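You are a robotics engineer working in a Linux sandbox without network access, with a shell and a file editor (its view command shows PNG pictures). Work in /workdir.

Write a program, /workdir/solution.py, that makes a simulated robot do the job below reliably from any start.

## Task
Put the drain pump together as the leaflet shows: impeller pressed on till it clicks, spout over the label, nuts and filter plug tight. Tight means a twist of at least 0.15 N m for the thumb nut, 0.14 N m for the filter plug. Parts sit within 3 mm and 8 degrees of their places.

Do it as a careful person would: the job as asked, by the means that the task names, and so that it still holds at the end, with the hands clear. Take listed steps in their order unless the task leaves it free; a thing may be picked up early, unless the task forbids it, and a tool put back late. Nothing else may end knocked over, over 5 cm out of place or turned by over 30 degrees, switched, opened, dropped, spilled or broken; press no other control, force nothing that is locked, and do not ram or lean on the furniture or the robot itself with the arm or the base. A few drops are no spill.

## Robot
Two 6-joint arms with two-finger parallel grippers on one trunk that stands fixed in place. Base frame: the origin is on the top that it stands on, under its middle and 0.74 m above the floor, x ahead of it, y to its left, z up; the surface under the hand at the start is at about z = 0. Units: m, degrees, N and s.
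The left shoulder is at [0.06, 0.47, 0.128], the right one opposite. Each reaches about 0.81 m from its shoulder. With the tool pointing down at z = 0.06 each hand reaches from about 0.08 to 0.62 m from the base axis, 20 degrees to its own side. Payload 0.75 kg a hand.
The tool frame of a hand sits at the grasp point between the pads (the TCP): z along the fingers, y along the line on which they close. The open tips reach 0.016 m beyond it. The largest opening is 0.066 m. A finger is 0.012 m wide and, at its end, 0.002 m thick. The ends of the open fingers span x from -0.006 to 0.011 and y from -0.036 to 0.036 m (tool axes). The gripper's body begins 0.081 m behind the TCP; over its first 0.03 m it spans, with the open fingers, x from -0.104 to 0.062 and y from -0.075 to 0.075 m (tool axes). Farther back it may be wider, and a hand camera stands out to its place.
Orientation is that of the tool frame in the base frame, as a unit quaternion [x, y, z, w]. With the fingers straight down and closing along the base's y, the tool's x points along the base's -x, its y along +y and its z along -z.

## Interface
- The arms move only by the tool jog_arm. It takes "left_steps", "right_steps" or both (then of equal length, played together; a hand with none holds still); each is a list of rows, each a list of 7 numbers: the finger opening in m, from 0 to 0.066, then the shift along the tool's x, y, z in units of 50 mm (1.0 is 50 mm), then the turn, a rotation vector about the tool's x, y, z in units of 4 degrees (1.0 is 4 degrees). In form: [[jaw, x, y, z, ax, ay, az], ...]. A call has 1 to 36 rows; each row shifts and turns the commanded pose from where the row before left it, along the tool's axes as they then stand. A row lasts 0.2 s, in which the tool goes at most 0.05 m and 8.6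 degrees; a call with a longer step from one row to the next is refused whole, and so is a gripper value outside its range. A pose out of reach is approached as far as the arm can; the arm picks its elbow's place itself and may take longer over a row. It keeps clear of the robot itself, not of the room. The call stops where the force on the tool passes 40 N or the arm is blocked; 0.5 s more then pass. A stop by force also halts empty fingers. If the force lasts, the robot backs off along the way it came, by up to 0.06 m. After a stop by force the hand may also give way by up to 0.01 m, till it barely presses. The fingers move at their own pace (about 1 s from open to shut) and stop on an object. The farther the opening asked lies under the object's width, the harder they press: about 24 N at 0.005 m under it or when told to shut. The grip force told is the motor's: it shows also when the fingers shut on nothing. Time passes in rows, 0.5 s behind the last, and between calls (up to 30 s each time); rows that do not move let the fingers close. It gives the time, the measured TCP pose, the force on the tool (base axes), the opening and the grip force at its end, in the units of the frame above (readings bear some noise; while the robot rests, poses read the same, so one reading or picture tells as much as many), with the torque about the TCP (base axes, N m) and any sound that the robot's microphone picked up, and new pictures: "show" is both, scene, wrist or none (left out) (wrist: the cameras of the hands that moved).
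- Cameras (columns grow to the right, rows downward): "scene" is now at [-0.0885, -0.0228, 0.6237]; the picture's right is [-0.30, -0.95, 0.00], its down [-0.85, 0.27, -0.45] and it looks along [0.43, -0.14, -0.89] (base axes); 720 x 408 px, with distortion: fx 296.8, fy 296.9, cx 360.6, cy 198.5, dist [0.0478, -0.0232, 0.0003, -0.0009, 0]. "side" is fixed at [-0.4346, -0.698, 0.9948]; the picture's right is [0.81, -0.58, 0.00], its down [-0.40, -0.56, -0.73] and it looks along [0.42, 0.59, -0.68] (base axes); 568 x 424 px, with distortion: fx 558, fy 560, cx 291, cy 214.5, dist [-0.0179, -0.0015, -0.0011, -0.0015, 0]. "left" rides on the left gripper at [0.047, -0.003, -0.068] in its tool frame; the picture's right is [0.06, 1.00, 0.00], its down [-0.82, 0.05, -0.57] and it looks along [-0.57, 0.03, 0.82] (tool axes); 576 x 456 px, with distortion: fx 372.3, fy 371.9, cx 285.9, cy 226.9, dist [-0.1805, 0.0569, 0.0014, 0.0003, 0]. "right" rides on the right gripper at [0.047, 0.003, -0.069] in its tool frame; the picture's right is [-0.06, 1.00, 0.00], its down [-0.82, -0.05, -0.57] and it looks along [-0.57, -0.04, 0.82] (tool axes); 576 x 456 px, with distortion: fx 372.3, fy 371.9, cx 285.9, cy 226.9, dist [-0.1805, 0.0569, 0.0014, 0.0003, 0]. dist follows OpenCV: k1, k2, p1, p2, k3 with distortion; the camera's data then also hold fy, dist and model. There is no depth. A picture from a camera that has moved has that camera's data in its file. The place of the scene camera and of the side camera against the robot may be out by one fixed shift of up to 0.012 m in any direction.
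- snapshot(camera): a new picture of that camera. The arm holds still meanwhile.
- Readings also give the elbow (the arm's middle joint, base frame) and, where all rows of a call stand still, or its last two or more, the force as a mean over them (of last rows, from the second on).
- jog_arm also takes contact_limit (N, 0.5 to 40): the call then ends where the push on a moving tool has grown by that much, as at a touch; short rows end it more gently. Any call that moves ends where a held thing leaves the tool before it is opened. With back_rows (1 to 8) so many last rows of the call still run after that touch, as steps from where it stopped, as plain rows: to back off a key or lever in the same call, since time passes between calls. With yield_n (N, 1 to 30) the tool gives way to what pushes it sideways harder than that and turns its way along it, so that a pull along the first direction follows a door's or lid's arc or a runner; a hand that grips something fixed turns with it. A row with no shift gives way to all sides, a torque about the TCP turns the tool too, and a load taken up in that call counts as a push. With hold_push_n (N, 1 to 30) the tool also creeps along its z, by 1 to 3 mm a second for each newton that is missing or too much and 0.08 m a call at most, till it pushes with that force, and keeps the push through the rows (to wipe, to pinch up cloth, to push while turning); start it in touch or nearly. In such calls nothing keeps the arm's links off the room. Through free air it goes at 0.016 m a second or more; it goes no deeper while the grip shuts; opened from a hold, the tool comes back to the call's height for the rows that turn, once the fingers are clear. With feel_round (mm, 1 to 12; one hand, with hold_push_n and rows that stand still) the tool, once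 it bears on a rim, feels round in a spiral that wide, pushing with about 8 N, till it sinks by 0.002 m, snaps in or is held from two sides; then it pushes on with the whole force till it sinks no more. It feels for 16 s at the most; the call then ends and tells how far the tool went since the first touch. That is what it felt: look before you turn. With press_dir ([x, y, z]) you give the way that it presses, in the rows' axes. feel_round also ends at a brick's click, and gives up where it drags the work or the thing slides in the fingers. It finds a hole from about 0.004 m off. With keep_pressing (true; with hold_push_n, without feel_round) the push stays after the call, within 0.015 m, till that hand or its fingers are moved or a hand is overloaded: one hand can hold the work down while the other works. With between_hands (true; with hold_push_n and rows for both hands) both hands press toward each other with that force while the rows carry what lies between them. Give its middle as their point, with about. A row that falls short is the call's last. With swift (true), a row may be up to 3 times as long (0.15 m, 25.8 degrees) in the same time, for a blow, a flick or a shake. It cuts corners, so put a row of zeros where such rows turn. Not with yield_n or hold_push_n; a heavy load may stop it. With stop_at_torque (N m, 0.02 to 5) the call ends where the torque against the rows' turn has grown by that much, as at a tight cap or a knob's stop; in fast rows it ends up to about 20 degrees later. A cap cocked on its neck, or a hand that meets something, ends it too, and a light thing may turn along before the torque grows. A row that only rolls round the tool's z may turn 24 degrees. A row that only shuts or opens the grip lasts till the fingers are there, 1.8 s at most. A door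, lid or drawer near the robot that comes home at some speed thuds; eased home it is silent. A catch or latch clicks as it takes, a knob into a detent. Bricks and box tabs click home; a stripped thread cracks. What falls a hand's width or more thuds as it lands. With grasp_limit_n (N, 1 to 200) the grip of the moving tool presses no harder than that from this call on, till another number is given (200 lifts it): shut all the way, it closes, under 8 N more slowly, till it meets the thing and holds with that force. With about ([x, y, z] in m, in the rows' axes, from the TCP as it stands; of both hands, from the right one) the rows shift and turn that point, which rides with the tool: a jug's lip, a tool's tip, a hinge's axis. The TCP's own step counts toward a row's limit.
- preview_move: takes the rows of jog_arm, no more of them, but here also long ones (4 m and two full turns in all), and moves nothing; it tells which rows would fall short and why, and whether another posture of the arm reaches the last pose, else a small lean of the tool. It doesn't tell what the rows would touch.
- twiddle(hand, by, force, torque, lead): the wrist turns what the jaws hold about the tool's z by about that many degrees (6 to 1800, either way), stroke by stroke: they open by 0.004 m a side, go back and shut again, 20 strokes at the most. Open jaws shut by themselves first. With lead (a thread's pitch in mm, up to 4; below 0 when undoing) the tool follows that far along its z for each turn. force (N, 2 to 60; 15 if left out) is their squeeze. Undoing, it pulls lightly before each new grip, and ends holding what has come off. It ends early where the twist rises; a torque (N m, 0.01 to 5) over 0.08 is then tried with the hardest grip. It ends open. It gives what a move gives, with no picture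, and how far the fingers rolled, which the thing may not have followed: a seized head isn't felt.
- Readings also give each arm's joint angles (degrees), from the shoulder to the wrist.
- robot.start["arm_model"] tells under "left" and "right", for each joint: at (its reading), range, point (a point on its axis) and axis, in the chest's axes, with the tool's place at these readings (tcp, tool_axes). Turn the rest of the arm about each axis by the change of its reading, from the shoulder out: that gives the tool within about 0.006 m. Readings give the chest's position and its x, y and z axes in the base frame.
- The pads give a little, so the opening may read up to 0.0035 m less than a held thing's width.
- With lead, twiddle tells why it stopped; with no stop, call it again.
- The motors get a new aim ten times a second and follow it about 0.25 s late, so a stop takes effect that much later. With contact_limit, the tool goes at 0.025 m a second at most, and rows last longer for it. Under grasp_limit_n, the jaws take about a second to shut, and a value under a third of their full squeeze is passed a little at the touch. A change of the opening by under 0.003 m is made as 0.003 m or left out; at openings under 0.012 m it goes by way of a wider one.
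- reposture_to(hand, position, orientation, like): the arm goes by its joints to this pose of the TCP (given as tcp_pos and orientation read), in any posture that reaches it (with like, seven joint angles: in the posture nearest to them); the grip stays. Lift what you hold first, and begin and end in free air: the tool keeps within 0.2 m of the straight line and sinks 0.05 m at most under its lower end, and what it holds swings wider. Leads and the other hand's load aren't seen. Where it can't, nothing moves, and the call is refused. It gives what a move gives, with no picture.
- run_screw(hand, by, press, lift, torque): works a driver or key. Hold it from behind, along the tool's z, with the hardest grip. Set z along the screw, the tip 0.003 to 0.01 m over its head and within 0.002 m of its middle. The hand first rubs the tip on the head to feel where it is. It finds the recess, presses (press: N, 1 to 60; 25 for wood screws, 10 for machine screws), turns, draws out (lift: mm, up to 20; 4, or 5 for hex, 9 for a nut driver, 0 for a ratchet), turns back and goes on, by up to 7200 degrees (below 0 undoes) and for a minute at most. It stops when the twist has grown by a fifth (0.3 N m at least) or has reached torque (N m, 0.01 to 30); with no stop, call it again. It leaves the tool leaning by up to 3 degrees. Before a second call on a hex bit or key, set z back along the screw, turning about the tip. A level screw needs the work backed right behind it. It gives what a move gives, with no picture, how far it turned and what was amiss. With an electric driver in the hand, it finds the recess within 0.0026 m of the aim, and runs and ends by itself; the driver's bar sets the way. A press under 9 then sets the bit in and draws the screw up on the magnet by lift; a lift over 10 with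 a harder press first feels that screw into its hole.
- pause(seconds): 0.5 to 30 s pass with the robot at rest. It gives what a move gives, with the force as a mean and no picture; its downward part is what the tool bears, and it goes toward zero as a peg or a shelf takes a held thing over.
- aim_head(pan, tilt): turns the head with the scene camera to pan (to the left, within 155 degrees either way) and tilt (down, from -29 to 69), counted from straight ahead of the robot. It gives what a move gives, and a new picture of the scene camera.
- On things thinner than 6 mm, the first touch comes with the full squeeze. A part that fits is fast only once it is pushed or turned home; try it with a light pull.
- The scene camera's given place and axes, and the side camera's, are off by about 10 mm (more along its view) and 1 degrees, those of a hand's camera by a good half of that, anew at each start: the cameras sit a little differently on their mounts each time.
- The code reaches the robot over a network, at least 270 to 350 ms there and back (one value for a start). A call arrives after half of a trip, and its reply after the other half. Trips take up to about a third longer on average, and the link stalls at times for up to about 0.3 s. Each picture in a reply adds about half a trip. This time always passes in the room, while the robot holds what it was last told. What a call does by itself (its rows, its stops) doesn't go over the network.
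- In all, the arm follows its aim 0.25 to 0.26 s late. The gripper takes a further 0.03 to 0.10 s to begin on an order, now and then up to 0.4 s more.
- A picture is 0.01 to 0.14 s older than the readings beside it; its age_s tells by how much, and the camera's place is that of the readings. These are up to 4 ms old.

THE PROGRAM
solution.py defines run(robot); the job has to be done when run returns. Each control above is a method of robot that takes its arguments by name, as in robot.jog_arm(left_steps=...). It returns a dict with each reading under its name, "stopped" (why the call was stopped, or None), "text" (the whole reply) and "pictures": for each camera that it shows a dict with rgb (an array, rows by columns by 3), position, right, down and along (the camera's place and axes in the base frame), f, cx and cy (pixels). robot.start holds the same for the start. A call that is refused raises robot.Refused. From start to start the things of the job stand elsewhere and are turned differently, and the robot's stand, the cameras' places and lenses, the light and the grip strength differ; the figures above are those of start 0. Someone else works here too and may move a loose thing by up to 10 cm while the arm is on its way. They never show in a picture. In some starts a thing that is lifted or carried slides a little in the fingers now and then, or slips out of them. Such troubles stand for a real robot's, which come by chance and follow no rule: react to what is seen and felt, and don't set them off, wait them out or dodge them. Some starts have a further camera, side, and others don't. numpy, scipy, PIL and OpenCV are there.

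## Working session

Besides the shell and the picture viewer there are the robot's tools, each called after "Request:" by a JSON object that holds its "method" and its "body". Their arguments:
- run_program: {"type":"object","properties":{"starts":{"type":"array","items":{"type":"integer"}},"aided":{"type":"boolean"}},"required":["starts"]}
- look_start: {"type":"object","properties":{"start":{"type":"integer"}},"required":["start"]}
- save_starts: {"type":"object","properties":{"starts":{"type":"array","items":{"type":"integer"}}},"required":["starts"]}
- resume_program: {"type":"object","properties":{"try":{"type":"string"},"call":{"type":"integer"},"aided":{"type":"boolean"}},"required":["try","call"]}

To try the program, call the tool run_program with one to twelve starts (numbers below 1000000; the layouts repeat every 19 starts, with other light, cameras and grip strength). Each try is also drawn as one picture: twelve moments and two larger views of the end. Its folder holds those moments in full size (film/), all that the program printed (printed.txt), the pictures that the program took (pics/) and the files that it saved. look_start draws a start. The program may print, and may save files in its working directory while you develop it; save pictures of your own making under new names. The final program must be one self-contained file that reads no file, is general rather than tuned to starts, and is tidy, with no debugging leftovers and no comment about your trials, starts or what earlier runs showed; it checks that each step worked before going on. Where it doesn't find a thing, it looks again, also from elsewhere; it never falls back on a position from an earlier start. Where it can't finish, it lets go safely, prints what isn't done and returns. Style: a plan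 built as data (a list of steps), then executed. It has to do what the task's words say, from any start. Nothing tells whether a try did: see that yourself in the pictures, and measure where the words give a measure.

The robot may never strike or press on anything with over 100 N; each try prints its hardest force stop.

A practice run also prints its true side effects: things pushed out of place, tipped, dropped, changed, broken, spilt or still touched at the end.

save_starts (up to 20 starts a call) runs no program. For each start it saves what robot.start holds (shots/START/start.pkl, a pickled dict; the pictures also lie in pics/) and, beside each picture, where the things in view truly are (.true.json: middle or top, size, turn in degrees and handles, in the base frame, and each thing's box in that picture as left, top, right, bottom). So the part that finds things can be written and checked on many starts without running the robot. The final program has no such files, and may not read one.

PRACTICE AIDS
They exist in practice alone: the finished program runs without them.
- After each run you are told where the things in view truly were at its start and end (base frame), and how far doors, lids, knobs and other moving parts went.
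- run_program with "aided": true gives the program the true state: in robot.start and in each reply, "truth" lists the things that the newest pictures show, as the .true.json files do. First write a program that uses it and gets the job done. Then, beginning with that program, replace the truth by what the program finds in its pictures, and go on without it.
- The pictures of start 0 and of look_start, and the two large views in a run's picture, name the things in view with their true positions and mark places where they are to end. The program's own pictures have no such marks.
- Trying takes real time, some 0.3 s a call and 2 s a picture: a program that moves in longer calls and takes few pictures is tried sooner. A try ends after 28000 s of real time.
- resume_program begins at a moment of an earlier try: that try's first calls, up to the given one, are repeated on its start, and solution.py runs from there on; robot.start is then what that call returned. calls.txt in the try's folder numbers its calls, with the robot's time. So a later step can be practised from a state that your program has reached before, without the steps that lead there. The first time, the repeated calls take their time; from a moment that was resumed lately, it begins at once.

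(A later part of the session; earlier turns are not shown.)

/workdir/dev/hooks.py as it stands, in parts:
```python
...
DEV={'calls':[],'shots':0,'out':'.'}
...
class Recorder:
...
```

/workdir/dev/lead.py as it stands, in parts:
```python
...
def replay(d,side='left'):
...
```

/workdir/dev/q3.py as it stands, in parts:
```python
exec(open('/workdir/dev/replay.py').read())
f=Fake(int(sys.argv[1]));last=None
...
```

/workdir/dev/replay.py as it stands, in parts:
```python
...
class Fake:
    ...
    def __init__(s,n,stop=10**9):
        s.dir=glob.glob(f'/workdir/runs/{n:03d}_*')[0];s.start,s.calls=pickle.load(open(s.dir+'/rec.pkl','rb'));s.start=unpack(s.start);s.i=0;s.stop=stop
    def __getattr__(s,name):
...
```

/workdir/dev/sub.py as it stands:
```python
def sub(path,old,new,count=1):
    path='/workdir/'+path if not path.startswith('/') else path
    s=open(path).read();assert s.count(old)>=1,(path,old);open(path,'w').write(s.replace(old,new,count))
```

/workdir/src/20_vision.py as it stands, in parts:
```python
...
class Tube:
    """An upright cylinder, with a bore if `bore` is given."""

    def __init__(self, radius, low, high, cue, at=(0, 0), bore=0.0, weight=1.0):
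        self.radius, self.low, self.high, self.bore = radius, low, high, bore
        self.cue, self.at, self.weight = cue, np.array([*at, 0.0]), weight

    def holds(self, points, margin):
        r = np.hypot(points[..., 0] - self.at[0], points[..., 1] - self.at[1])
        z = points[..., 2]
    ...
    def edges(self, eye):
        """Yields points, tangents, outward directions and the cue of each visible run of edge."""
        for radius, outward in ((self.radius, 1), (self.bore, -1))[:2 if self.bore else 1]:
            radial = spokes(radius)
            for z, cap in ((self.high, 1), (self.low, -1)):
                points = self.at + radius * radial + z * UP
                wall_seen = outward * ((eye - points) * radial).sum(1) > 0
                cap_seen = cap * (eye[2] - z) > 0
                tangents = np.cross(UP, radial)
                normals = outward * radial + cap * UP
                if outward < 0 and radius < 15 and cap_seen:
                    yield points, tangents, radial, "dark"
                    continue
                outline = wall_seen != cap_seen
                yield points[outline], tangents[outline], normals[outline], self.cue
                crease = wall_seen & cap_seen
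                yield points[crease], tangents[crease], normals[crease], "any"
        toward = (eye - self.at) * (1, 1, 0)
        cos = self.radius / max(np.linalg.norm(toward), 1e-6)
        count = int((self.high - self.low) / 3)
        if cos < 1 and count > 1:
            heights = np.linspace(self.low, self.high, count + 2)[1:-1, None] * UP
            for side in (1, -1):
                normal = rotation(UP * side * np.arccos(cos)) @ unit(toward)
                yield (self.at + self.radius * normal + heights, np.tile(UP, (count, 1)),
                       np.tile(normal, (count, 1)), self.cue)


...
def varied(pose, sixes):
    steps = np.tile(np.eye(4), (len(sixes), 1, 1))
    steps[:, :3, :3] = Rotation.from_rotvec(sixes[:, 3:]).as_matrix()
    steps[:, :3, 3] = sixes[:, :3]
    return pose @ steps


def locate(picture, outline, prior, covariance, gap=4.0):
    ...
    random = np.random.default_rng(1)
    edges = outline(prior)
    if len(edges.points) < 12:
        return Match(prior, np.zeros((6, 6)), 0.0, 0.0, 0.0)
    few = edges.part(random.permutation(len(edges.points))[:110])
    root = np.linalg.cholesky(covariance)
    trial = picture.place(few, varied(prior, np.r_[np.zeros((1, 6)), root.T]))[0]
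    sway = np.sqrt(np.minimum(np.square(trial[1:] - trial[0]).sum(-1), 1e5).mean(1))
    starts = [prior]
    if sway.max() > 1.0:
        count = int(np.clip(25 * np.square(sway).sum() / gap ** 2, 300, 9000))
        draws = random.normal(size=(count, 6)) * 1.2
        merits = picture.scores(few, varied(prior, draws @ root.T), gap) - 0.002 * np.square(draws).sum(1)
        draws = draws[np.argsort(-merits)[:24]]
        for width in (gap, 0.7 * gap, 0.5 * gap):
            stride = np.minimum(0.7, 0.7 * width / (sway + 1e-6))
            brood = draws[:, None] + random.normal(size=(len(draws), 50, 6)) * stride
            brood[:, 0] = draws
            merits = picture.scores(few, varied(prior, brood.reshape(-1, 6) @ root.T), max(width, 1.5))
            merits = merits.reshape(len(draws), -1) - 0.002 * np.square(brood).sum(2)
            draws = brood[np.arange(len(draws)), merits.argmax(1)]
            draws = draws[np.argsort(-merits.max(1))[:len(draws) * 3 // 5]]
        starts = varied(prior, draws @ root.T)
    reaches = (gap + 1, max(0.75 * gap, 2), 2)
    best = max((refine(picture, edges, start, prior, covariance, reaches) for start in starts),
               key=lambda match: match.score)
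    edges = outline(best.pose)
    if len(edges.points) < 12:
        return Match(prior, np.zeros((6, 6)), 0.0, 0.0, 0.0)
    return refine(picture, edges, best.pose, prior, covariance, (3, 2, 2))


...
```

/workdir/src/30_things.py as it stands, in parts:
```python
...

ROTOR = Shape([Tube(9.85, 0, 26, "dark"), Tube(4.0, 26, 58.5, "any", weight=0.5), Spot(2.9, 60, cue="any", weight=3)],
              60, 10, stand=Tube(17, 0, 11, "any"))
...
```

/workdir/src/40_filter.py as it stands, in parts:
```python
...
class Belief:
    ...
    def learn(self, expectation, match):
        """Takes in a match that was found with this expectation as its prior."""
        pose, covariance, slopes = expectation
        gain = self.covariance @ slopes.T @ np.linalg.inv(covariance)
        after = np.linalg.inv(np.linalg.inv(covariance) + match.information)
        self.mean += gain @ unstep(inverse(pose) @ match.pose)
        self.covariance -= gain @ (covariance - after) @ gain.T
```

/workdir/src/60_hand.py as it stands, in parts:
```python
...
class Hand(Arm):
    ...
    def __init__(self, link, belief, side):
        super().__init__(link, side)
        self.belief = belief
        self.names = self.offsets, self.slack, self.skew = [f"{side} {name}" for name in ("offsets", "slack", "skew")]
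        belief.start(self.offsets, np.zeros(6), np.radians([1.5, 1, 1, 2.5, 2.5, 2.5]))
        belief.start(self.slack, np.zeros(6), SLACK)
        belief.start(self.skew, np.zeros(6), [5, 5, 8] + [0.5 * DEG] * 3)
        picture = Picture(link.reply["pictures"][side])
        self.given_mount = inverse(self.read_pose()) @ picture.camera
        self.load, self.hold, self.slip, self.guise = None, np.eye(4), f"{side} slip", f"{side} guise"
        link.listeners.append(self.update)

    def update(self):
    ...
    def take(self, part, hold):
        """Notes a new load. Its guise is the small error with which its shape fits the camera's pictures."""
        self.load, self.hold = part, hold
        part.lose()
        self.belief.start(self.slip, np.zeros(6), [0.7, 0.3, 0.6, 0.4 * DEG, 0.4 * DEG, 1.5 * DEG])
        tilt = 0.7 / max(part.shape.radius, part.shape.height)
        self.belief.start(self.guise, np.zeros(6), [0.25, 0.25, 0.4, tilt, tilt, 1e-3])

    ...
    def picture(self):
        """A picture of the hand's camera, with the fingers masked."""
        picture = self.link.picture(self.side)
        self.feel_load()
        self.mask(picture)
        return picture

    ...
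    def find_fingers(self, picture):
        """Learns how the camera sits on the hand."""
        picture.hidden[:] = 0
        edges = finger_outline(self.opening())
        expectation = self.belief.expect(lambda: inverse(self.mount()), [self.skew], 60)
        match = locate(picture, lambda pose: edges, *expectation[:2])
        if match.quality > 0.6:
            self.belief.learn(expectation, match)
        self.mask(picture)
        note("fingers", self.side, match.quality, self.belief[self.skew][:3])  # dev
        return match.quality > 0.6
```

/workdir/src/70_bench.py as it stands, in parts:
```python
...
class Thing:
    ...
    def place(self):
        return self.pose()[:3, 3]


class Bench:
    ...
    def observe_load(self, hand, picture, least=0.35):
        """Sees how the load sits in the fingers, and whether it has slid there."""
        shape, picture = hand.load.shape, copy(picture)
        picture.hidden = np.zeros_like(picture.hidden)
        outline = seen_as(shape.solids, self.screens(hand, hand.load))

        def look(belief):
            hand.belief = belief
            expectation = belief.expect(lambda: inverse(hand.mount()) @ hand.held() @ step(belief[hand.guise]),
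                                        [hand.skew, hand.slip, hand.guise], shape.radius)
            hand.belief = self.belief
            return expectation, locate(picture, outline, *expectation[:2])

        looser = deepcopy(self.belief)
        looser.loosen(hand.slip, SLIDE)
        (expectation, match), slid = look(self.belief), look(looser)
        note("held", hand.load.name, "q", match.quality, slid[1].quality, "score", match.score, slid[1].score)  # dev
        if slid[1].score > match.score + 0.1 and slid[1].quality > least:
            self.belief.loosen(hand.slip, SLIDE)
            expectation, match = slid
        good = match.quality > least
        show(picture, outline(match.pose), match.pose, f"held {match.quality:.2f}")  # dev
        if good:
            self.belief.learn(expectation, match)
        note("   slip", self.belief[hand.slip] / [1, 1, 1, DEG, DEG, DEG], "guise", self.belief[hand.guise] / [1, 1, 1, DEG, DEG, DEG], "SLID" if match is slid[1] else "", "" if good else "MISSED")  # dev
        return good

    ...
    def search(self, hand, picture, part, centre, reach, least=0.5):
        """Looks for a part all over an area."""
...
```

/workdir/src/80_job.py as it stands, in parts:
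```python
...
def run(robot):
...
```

View /workdir/pics/m.png

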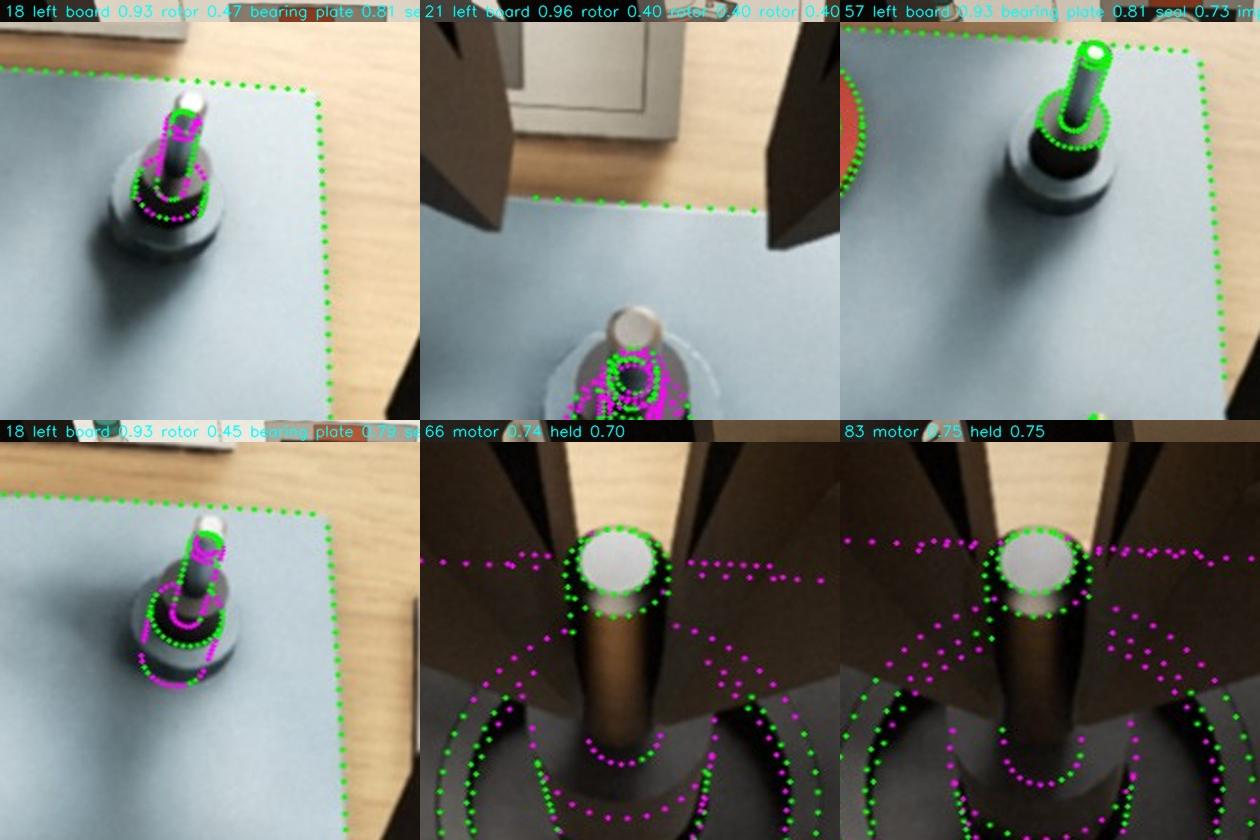

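```bash
cd /workdir && python3 - <<'EOF'
exec(open('/workdir/dev/sub.py').read())
p='src/20_vision.py'
sub(p,'''at=(0, 0), bore=0.0, weight=1.0):
        self.radius, self.low, self.high, self.bore = radius, low, high, bore
        self.cue, self.at, self.weight = cue, np.array([*at, 0.0]), weight
''','''at=(0, 0), bore=0.0, weight=1.0, face="any"):
        self.radius, self.low, self.high, self.bore = radius, low, high, bore
        self.cue, self.face, self.at, self.weight = cue, face, np.array([*at, 0.0]), weight
''')
sub(p,'''    """An upright cylinder, with a bore if `bore` is given."""''','''    """An upright cylinder, with a bore if `bore` is given; `face` is the cue of its end against its side."""''')
sub(p,'''                yield points[crease], tangents[crease], normals[crease], "any"''','''                yield points[crease], tangents[crease], outward * radial[crease], self.face''')
sub(p,'''            draws = brood[np.arange(len(draws)), merits.argmax(1)]
            draws = draws[np.argsort(-merits.max(1))[:len(draws) * 3 // 5]]
        starts = varied(prior, draws @ root.T)
''','''            draws = distinct(brood[np.arange(len(draws)), merits.argmax(1)], merits.max(1), 0.6 * width, len(draws) * 2 // 3)
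        starts += list(varied(prior, draws @ root.T))
''')
sub(p,'''        draws = draws[np.argsort(-merits)[:24]]
''','''        draws = distinct(draws, merits, 0.7 * gap, 24)
''')
sub(p,'''    starts = [prior]
    if sway.max() > 1.0:
''','''
    def distinct(draws, merits, apart, most):
        """The best draws that lie so many pixels apart."""
        order = np.argsort(-merits)[:400]
        pixels, kept = picture.place(few, varied(prior, draws[order] @ root.T))[0], []
        for k in range(len(order)):
            if len(kept) < most and (np.square(pixels[kept] - pixels[k]).sum(-1).mean(-1) > apart ** 2).all():
                kept.append(k)
        return draws[order[kept]]

    starts = [prior]
    if sway.max() > 1.0:
''')
sub(p,'''len(draws) * 2 // 3)''','''len(draws) * 3 // 5 + 1)''')
sub('src/30_things.py','Tube(9.85, 0, 26, "dark")','Tube(9.85, 0, 26, "dark", face="light")')
p='src/70_bench.py'
sub(p,'''        if slid[1].score > match.score + 0.06''' if False else '''        if slid[1].score > match.score + 0.1 and slid[1].quality > least:''','''        if match.quality < 0.72 * hand.quality and slid[1].score > match.score + 0.1 and slid[1].quality > least:''')
sub(p,'''            self.belief.learn(expectation, match)
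        note("   slip"''','''            self.belief.learn(expectation, match)
            hand.quality = match.quality
        note("   slip"''')
p='src/60_hand.py'
sub(p,'''        link.listeners.append(self.update)
''','''        self.quality = 0.0    # with which the load's shape last fitted a picture
        link.listeners.append(self.update)
''')
sub(p,'''        self.load, self.hold = part, hold
''','''        self.load, self.hold, self.quality = part, hold, 0.7
''')
s=open('dev/replay.py').read()
s=s.replace("s.dir=glob.glob(f'/workdir/runs/{n:03d}_*')[0];","s.dir=glob.glob(f'/workdir/runs/{n}' if '_' in str(n) else f'/workdir/runs/{int(n):03d}_*')[0];")
open('dev/replay.py','w').write(s)
EOF
cat dev/common.py
cat > dev/rp.py <<'EOF'
# rp.py RUN STOP [grep] : replays a run offline with the present sources
exec(open('/workdir/dev/replay.py').read())
import re
pat=sys.argv[3] if len(sys.argv)>3 else '.'
def note(*a):
    t=f"[{len(DEV['calls'])}] "+' '.join(f'{x:.2f}' if isinstance(x,(float,np.floating)) else str(x) for x in a)
    if re.search(pat,t): print(t[:190])
def checkpoint(*a): pass
for n in sys.argv[1].split(','):
    DEV['calls']=[];t=time.time();print('==',n)
    try: run(Recorder(Fake(n,int(sys.argv[2]))))
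    except (Done,AssertionError) as e: print('end',e,round(time.time()-t))
EOF
python3 dev/rp.py 027_start7,027_start3,027_start12 21 'rotor' 
```

```text
import glob,pickle,json,sys
for f in sorted(glob.glob('/workdir/src/*.py'))+['/workdir/dev/hooks.py']: exec(compile(open(f).read(),f,'exec'))
== 027_start7
[18] search rotor ['0.54@[236. 148.]', '0.34@[133. 200.]', '0.34@[127. 156.]', '0.32@[120. 153.]']
[18] see rotor q 0.80 seen 1.00 d [ 4.01 -0.99 -6.08 -0.55 -2.14  0.01] 
[18] pick rotor [236.67 147.8   10.95] yaw -0.87 TRUE rel [ 37. 150.] z [11. 71.] yaw -90.0 tilt 0
[21] see rotor q 0.64 seen 1.00 d [ 0.62 -2.21 -2.98 -1.52 -1.86 -0.22] 
end  10
== 027_start3
end (7, 'jog_arm', 'aim_head') 14
== 027_start12
[18] search rotor ['0.57@[186. 207.]', '0.36@[ 81. 254.]', '0.52@[184. 207.]', '0.41@[ 80. 310.]']
[18] see rotor q 0.86 seen 1.00 d [ 3.24 -0.5  -4.77 -0.27 -2.37  0.01] 
[18] pick rotor [186.4  206.54  10.96] yaw 1.39 TRUE rel [ 40. 162.] z [11. 71.] yaw -90.0 tilt 0
[21] see rotor q 0.54 seen 1.00 d [-2.4   0.57  2.98  0.06 -0.99 -0.26] 
end  9
```

```bash
cd /workdir && ls && ls src dev && wc -l src/*
```

```text
an1.py
build.py
dev
kin.py
mont.py
ov.py
pics
rows.npy
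runs
shots
solution.py
src
start0
dev:
an2.py
arm0.py
b_finger.py
b_left.py
b_motor.py
b_motor2.py
b_right.py
b_right2.py
common.py
e1.py
e2.py
e3.py
e4.py
e5.py
e6.py
e7.py
first.py
fitshape.py
hooks.py
kdata.pkl
kfit.py
lead.py
left_fit.pkl
motor_fit.pkl
plot.py
q1.py
q2.py
q3.py
q4.py
replay.py
right_poses.pkl
rp.py
sub.py
t1.py
t_finger.py
t_scene.py
v1.py
v2.py
v3.py
vis0.py

src:
10_geometry.py
20_vision.py
30_things.py
40_filter.py
50_arm.py
60_hand.py
70_bench.py
80_job.py
   87 src/10_geometry.py
  366 src/20_vision.py
  110 src/30_things.py
   55 src/40_filter.py
  152 src/50_arm.py
  145 src/60_hand.py
  193 src/70_bench.py
  513 src/80_job.py
 1621 total
```

```bash
cd /workdir && cat src/10_geometry.py src/20_vision.py
```

```text
from copy import copy, deepcopy
from dataclasses import dataclass

import cv2
import numpy as np
from scipy.spatial.transform import Rotation

DEG = np.pi / 180
UP = np.array([0.0, 0.0, 1.0])


# ---------------------------------------------------------------- poses

def rotation(vector):
    x, y, z = vector
    angle = np.sqrt(x * x + y * y + z * z)
    k = np.array([[0, -z, y], [z, 0, -x], [-y, x, 0]])
    if angle < 1e-9:
        return np.eye(3) + k
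    return np.eye(3) + np.sin(angle) / angle * k + (1 - np.cos(angle)) / angle ** 2 * k @ k


def rotvec(matrix):
    return Rotation.from_matrix(matrix).as_rotvec()


def frame(position=(0, 0, 0), axes=None):
    pose = np.eye(4)
    pose[:3, 3] = position
    if axes is not None:
        pose[:3, :3] = axes
    return pose


def upright(position, yaw=0.0):
    return frame(position, rotation(UP * yaw))


def step(six):
    """The pose of a shift (first three numbers) and a rotation vector (last three)."""
    return frame(six[:3], rotation(six[3:]))


def unstep(pose):
    return np.r_[pose[:3, 3], rotvec(pose[:3, :3])]


def inverse(pose):
    return frame(-pose[:3, :3].T @ pose[:3, 3], pose[:3, :3].T)


def carry(pose, points):
    return np.asarray(points, float) @ pose[:3, :3].T + pose[:3, 3]


def shifted(pose, by):
    return frame(pose[:3, 3] + by, pose[:3, :3])


def yaw_of(pose):
    return np.arctan2(pose[1, 0], pose[0, 0])


def wrap(angle, period=2 * np.pi):
    return (angle + period / 2) % period - period / 2


def unit(vectors):
    return vectors / (np.linalg.norm(vectors, axis=-1, keepdims=True) + 1e-12)


def spread(x, y, z, tilt, yaw):
    """The covariance of a pose from standard deviations in mm and degrees."""
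    return np.diag(np.square([x, y, z, tilt * DEG, tilt * DEG, yaw * DEG]))


def line(start, goal, stride, turn=6 * DEG):
    """Poses along the straight way to the goal."""
    way = unstep(inverse(start) @ goal)
    count = int(max(np.linalg.norm(way[:3]) / stride, np.linalg.norm(way[3:]) / turn)) + 1
    return [start @ step(way * k / count) for k in range(1, count + 1)]


def jacobian(function, x, delta):
    base = function(x)
    return base, np.stack([(function(x + d) - base) / d.sum() for d in np.diag(delta)], axis=1)


# ---------------------------------------------------------------- shapes

# A cue tells how a surface differs from what lies beside it, as weights on the logarithms
# of red, green, blue and the least of the three.
CUES = {
    "any": (0, 0, 0, 0),
    "dark": (-0.33, -0.33, -0.33, 0),
    "light": (0.33, 0.33, 0.33, 0),
    "white": (0, 0, 0, 1.2),
    "grey": (-0.8, 0, 0.8, 0),
    "red": (0.7, -0.7, 0, 0),
    "orange": (1.2, -1.2, 0, 0),
    "yellow": (0.3, 0.5, -0.8, 0),
    "teal": (-1.0, 1.0, 0, 0),
    "blue": (-0.6, 0, 0.6, 0),
    "pale blue": (-1.2, 0, 1.2, 0),
}


def spokes(radius):
    angles = np.linspace(0, 2 * np.pi, int(16 + 1.6 * radius), endpoint=False)
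    return np.c_[np.cos(angles), np.sin(angles), 0 * angles]


class Tube:
    """An upright cylinder, with a bore if `bore` is given; `face` is the cue of its end against its side."""

    def __init__(self, radius, low, high, cue, at=(0, 0), bore=0.0, weight=1.0, face="any"):
        self.radius, self.low, self.high, self.bore = radius, low, high, bore
        self.cue, self.face, self.at, self.weight = cue, face, np.array([*at, 0.0]), weight

    def holds(self, points, margin):
        r = np.hypot(points[..., 0] - self.at[0], points[..., 1] - self.at[1])
        z = points[..., 2]
        inside = (r < self.radius + margin) & (z > self.low - margin) & (z < self.high + margin)
        return inside & (r > self.bore - margin) if self.bore else inside

    def edges(self, eye):
        """Yields points, tangents, outward directions and the cue of each visible run of edge."""
        for radius, outward in ((self.radius, 1), (self.bore, -1))[:2 if self.bore else 1]:
            radial = spokes(radius)
            for z, cap in ((self.high, 1), (self.low, -1)):
                points = self.at + radius * radial + z * UP
                wall_seen = outward * ((eye - points) * radial).sum(1) > 0
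                cap_seen = cap * (eye[2] - z) > 0
                tangents = np.cross(UP, radial)
                normals = outward * radial + cap * UP
                if outward < 0 and radius < 15 and cap_seen:
                    yield points, tangents, radial, "dark"
                    continue
                outline = wall_seen != cap_seen
                yield points[outline], tangents[outline], normals[outline], self.cue
                crease = wall_seen & cap_seen
                yield points[crease], tangents[crease], outward * radial[crease], self.face
        toward = (eye - self.at) * (1, 1, 0)
        cos = self.radius / max(np.linalg.norm(toward), 1e-6)
        count = int((self.high - self.low) / 3)
        if cos < 1 and count > 1:
            heights = np.linspace(self.low, self.high, count + 2)[1:-1, None] * UP
            for side in (1, -1):
                normal = rotation(UP * side * np.arccos(cos)) @ unit(toward)
                yield (self.at + self.radius * normal + heights, np.tile(UP, (count, 1)),
                       np.tile(normal, (count, 1)), self.cue)


class Block:
    """A box between two corners."""

    def __init__(self, low, high, cue, pitch=4.0, weight=1.0):
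        self.low, self.high = np.array(low, float), np.array(high, float)
        self.cue, self.pitch, self.weight = cue, pitch, weight

    def holds(self, points, margin):
        return ((points > self.low - margin) & (points < self.high + margin)).all(-1)

    def edges(self, eye):
        axes, ends = np.eye(3), {-1: self.low, 1: self.high}
        for along, a, b in ((0, 1, 2), (1, 2, 0), (2, 0, 1)):
            count = int((self.high[along] - self.low[along]) / self.pitch)
            for side_a, side_b in ((1, 1), (1, -1), (-1, 1), (-1, -1)):
                seen = (int(side_a * (eye[a] - ends[side_a][a]) > 0)
                        + int(side_b * (eye[b] - ends[side_b][b]) > 0))
                if not seen or count < 2:
                    continue
                points = np.empty((count, 3))
                points[:, along] = np.linspace(self.low[along], self.high[along], count + 2)[1:-1]
                points[:, a], points[:, b] = ends[side_a][a], ends[side_b][b]
                yield (points, np.tile(axes[along], (count, 1)),
                       np.tile(side_a * axes[a] + side_b * axes[b], (count, 1)),
                       self.cue if seen == 1 else "any")


class Spot:
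    """A round patch or opening in a level face."""

    def __init__(self, radius, height, at=(0, 0), cue="dark", weight=1.0):
        self.radius, self.centre, self.cue, self.weight = radius, np.array([*at, height]), cue, weight

    def holds(self, points, margin):
        return np.zeros(points.shape[:-1], bool)

    def edges(self, eye):
        if eye[2] > self.centre[2]:
            radial = spokes(self.radius)
            yield self.centre + self.radius * radial, np.cross(UP, radial), radial, self.cue


class Placed:
    """A solid at another pose."""

    def __init__(self, solid, pose):
        self.solid, self.pose, self.cue, self.weight = solid, pose, solid.cue, solid.weight

    def holds(self, points, margin):
        return self.solid.holds(carry(inverse(self.pose), points), margin)

    def edges(self, eye):
        turn = self.pose[:3, :3].T
        for points, tangents, normals, cue in self.solid.edges(carry(inverse(self.pose), eye)):
            yield carry(self.pose, points), tangents @ turn, normals @ turn, cue


class Outline:
    """Edge samples of a thing, in its own frame."""

    def __init__(self, points, tangents, normals, cues, weights):
        self.points, self.tangents, self.normals = points, tangents, normals
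        self.cues, self.weights = cues, weights

    def part(self, keep):
        return Outline(self.points[keep], self.tangents[keep], self.normals[keep],
                       self.cues[keep], self.weights[keep])


RAY_STEPS = np.r_[np.arange(0.8, 12, 1.0), np.arange(12, 110, 2.5)]


def crosses(solids, starts, directions, margin):
    points = starts[:, None] + RAY_STEPS[None, :, None] * directions[:, None]
    hit = np.zeros(len(starts), bool)
    for solid in solids:
        hit |= solid.holds(points, margin).any(1)
    return hit


def outline_of(solids, eye, screens=()):
    """The edges that `eye` sees; `screens` are other things, as (solids, pose in this frame)."""
    runs = []
    for solid in solids:
        alike = [other for other in solids if other.cue == solid.cue and other is not solid]
        for points, tangents, normals, cue in solid.edges(eye) if solid.weight else ():
            cues = np.tile(np.array(CUES[cue], float), (len(points), 1))
            if cue == solid.cue and alike:
                beside = points + 0.7 * normals
                cues[crosses(alike, beside, unit(beside - eye), 0.3)] = 0
            runs.append((points, tangents, normals, cues, np.full(len(points), solid.weight)))
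    edges = Outline(*(np.concatenate(column) for column in zip(*runs)))
    toward = unit(eye - edges.points)
    hidden = crosses(solids, edges.points, toward, -0.25)
    for others, pose in screens:
        back = inverse(pose)
        hidden |= crosses(others, carry(back, edges.points), toward @ back[:3, :3].T, 0.8)
    return edges.part(~hidden)


# ---------------------------------------------------------------- pictures

class Picture:
    def __init__(self, data):
        rgb = data["rgb"].astype(np.float32)
        self.height, self.width = rgb.shape[:2]
        self.root = cv2.GaussianBlur(16 * np.sqrt(rgb + 4), (0, 0), 0.6)
        self.log = cv2.GaussianBlur(np.log(np.dstack([rgb, rgb.min(2)]) + 12), (0, 0), 0.8)
        self.hidden = np.zeros((self.height, self.width), np.float32)
        self.focal = np.array([data["f"], data.get("fy", data["f"])])
        self.centre = np.array([data["cx"], data["cy"]])
        self.distortion = np.array(data.get("dist", np.zeros(5)), float)
        axes = np.array([data["right"], data["down"], data["along"]]).T
        self.camera = frame(1000 * np.array(data["position"]), Rotation.from_matrix(axes).as_matrix())

    def pixels(self, points):
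        """Where points of the camera's frame show."""
        depth = np.maximum(points[..., 2], 1.0)
        x, y = points[..., 0] / depth, points[..., 1] / depth
        r2 = np.minimum(x * x + y * y, 2.0)
        k1, k2, p1, p2, k3 = self.distortion
        gain = 1 + r2 * (k1 + r2 * (k2 + r2 * k3))
        return np.stack([x * gain + 2 * p1 * x * y + p2 * (r2 + 2 * x * x),
                         y * gain + p1 * (r2 + 2 * y * y) + 2 * p2 * x * y], -1) * self.focal + self.centre

    @staticmethod
    def sample(image, pixels):
        pixels = np.clip(pixels, -9, 9999).astype(np.float32)
        return cv2.remap(image, pixels[..., 0], pixels[..., 1], cv2.INTER_LINEAR,
                         borderMode=cv2.BORDER_REPLICATE)

    def shows(self, pixels):
        inside = ((pixels > 3) & (pixels < (self.width - 4, self.height - 4))).all(-1)
        return inside & (self.sample(self.hidden, pixels.reshape(-1, *pixels.shape[-2:])) < 0.5).reshape(inside.shape)

    def place(self, edges, poses):
        """Pixels and outward pixel normals of the edges, for a stack of poses in the camera's frame."""
        turn = poses[:, :3, :3].transpose(0, 2, 1)
        points = edges.points @ turn + poses[:, None, :3, 3]
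        tangents, normals = edges.tangents @ turn, edges.normals @ turn
        plane = np.cross(points, tangents)
        outward = np.sign((plane * normals).sum(-1, keepdims=True))
        return self.pixels(points), unit(plane[..., :2]) * outward

    @staticmethod
    def contrast(drop, cues):
        """How well a drop in log colour across an edge suits its cue, from -0.5 to 1."""
        signed = np.clip((drop * cues).sum(-1) / 0.3, -0.5, 1)
        plain = np.minimum(np.abs(drop).max(-1) / 0.3, 1) * 0.7
        return np.where(cues.any(-1), signed, plain)

    def scores(self, edges, poses, gap):
        pixels, normals = self.place(edges, poses)
        drop = self.sample(self.log, pixels - gap * normals) - self.sample(self.log, pixels + gap * normals)
        value = np.where(self.shows(pixels), self.contrast(drop, edges.cues), 0.15)
        return value @ edges.weights / edges.weights.sum()

    def nearest_edges(self, edges, pose, reach):
        """For each sample the best edge across it: pixels, normals, offsets, strengths and what shows."""
        pixels, normals = (a[0] for a in self.place(edges, pose[None]))
        offsets = np.arange(-reach - 2, reach + 2.1, 0.5)
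        line = pixels[:, None] + offsets[None, :, None] * normals[:, None]
        aside = (normals[:, ::-1] * (1.2, -1.2))[:, None]
        root, log = (sum(self.sample(image, line + k * aside) for k in (-1, 0, 1)) / 3
                     for image in (self.root, self.log))
        slope = np.linalg.norm(root[:, 2:] - root[:, :-2], axis=2)
        before, here, after = slope[:, 1:-3], slope[:, 2:-2], slope[:, 3:-1]
        offsets = offsets[3:-3]
        strength = self.contrast(log[:, :-6] - log[:, 6:], edges.cues[:, None])
        strength = np.where((here >= after) & (here > before) & (here > 3), strength, 0)
        merit = strength * np.minimum(here, 40) ** 0.4 * np.exp(-(offsets / reach) ** 2)
        best = np.arange(len(pixels)), merit.argmax(1)
        a, b, c = before[best], here[best], after[best]
        fine = 0.25 * np.clip((a - c) / np.minimum(a - 2 * b + c, -1e-6), -1, 1)
        shows = self.shows(pixels)
        return pixels, normals, offsets[best[1]] + fine, np.maximum(strength[best], 0) * shows, shows


class Match:
    """A thing's pose in the camera's frame, what the edges tell of it, and how well they fit."""

    def __init__(self, pose, information, quality, seen, score):
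        self.pose, self.information = pose, information
        self.quality, self.seen, self.score = quality, seen, score


def refine(picture, edges, pose, prior, covariance, reaches=(5, 3, 2, 2)):
    """Pulls a pose onto the picture's edges."""
    stiffness = np.linalg.inv(covariance)
    rough = max(1.0, 0.45 * picture.focal[0] / np.linalg.norm(pose[:3, 3]))    # in pixels: what the shapes leave out
    for reach in reaches:
        reach = max(reach, 2 * rough)
        pixels, normals, offsets, strength, shows = picture.nearest_edges(edges, pose, reach)
        goals = pixels + offsets[:, None] * normals

        def misfit(six):
            return ((picture.pixels(carry(pose @ step(six), edges.points)) - goals) * normals).sum(1)

        errors, slopes = jacobian(misfit, np.zeros(6), np.array([0.01] * 3 + [1e-4] * 3))
        away, six = unstep(inverse(prior) @ pose), np.zeros(6)
        for _ in range(4):
            left = errors + slopes @ six
            weights = edges.weights * np.minimum(2 * strength, 1) / (1 + (left / (0.3 * reach)) ** 2)
            information = slopes.T @ (slopes * weights[:, None])
            six = -np.linalg.solve(information + stiffness, slopes.T @ (weights * errors) + stiffness @ away)
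        pose = pose @ step(six)
    met = edges.weights * np.minimum(2 * strength, 1) * np.exp(-((errors + slopes @ six) / rough) ** 2)
    importance = np.where(edges.cues.any(1), 1.0, 0.5)
    visible, whole = (edges.weights * importance) @ shows, edges.weights @ importance
    quality = met @ importance / max(visible, 1e-6)
    away = unstep(inverse(prior) @ pose)
    score = (met @ importance + 0.2 * (whole - visible)) / whole - 0.002 * away @ stiffness @ away
    return Match(pose, information, quality, visible / whole, score)


def varied(pose, sixes):
    steps = np.tile(np.eye(4), (len(sixes), 1, 1))
    steps[:, :3, :3] = Rotation.from_rotvec(sixes[:, 3:]).as_matrix()
    steps[:, :3, 3] = sixes[:, :3]
    return pose @ steps


def locate(picture, outline, prior, covariance, gap=4.0):
    """Finds a thing near its prior pose; `outline` gives its edges for a pose in the camera's frame."""
    random = np.random.default_rng(1)
    edges = outline(prior)
    if len(edges.points) < 12:
        return Match(prior, np.zeros((6, 6)), 0.0, 0.0, 0.0)
    few = edges.part(random.permutation(len(edges.points))[:110])
    root = np.linalg.cholesky(covariance)
    trial = picture.place(few, varied(prior, np.r_[np.zeros((1, 6)), root.T]))[0]
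    sway = np.sqrt(np.minimum(np.square(trial[1:] - trial[0]).sum(-1), 1e5).mean(1))

    def distinct(draws, merits, apart, most):
        """The best draws that lie so many pixels apart."""
        order = np.argsort(-merits)[:400]
        pixels, kept = picture.place(few, varied(prior, draws[order] @ root.T))[0], []
        for k in range(len(order)):
            if len(kept) < most and (np.square(pixels[kept] - pixels[k]).sum(-1).mean(-1) > apart ** 2).all():
                kept.append(k)
        return draws[order[kept]]

    starts = [prior]
    if sway.max() > 1.0:
        count = int(np.clip(25 * np.square(sway).sum() / gap ** 2, 300, 9000))
        draws = random.normal(size=(count, 6)) * 1.2
        merits = picture.scores(few, varied(prior, draws @ root.T), gap) - 0.002 * np.square(draws).sum(1)
        draws = distinct(draws, merits, 0.7 * gap, 24)
        for width in (gap, 0.7 * gap, 0.5 * gap):
            stride = np.minimum(0.7, 0.7 * width / (sway + 1e-6))
            brood = draws[:, None] + random.normal(size=(len(draws), 50, 6)) * stride
            brood[:, 0] = draws
            merits = picture.scores(few, varied(prior, brood.reshape(-1, 6) @ root.T), max(width, 1.5))
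            merits = merits.reshape(len(draws), -1) - 0.002 * np.square(brood).sum(2)
            draws = distinct(brood[np.arange(len(draws)), merits.argmax(1)], merits.max(1), 0.6 * width, len(draws) * 3 // 5 + 1)
        starts += list(varied(prior, draws @ root.T))
    reaches = (gap + 1, max(0.75 * gap, 2), 2)
    best = max((refine(picture, edges, start, prior, covariance, reaches) for start in starts),
               key=lambda match: match.score)
    edges = outline(best.pose)
    if len(edges.points) < 12:
        return Match(prior, np.zeros((6, 6)), 0.0, 0.0, 0.0)
    return refine(picture, edges, best.pose, prior, covariance, (3, 2, 2))


def seen_as(solids, screens=()):
    """The outline function of a thing; `screens` are (solids, pose in the camera's frame)."""
    def outline(pose):
        back = inverse(pose)
        return outline_of(solids, back[:3, 3], [(others, back @ place) for others, place in screens])
    return outline


def sweep(picture, camera, shape, centre, reach, height, gap, count=4):
    """Tries a shape upright all over a level area; gives its best poses there, best first."""
    back, found = inverse(camera), []
    cell = max(2 * shape.radius, 40)
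    ticks = np.arange(-np.ceil(reach / cell), np.ceil(reach / cell) + 1) * cell
    for x, y in ((x, y) for x in ticks for y in ticks if np.hypot(x, y) < reach + cell / 2):
        middle = np.array([centre[0] + x, centre[1] + y, 0.0])
        seen = carry(back, middle)
        aside = np.abs(picture.pixels(seen) - picture.centre) - picture.focal * cell / max(seen[2], 1)
        if seen[2] < 60 or (aside > picture.centre).any():
            continue
        pitch = 1.3 * gap * np.linalg.norm(seen) / picture.focal[0]
        steps = np.arange(-cell / 2, cell / 2, pitch)
        spots = np.array([middle + (a, b, 0) for a in steps for b in steps])
        spots[:, 2] = height(spots)
        for yaw in np.arange(0, shape.period or 1e-6, min(1.4 * pitch / shape.radius, 20 * DEG)):
            poses = np.tile(upright((0, 0, 0), yaw), (len(spots), 1, 1))
            poses[:, :3, 3] = spots
            edges = outline_of(shape.solids, carry(inverse(upright(spots.mean(0), yaw)), camera[:3, 3]))
            telling = np.flatnonzero(edges.cues.any(1))
            scores = picture.scores(edges.part(telling[::len(telling) // 80 + 1]), back @ poses, gap)
            found += [(scores[k], poses[k]) for k in np.argsort(-scores)[:2]]
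    best = []
    for _, pose in sorted(found, key=lambda entry: -entry[0]):
        if len(best) < count and all(np.linalg.norm((pose - other)[:3, 3]) > 0.7 * shape.radius for other in best):
            best.append(pose)
    return best
```

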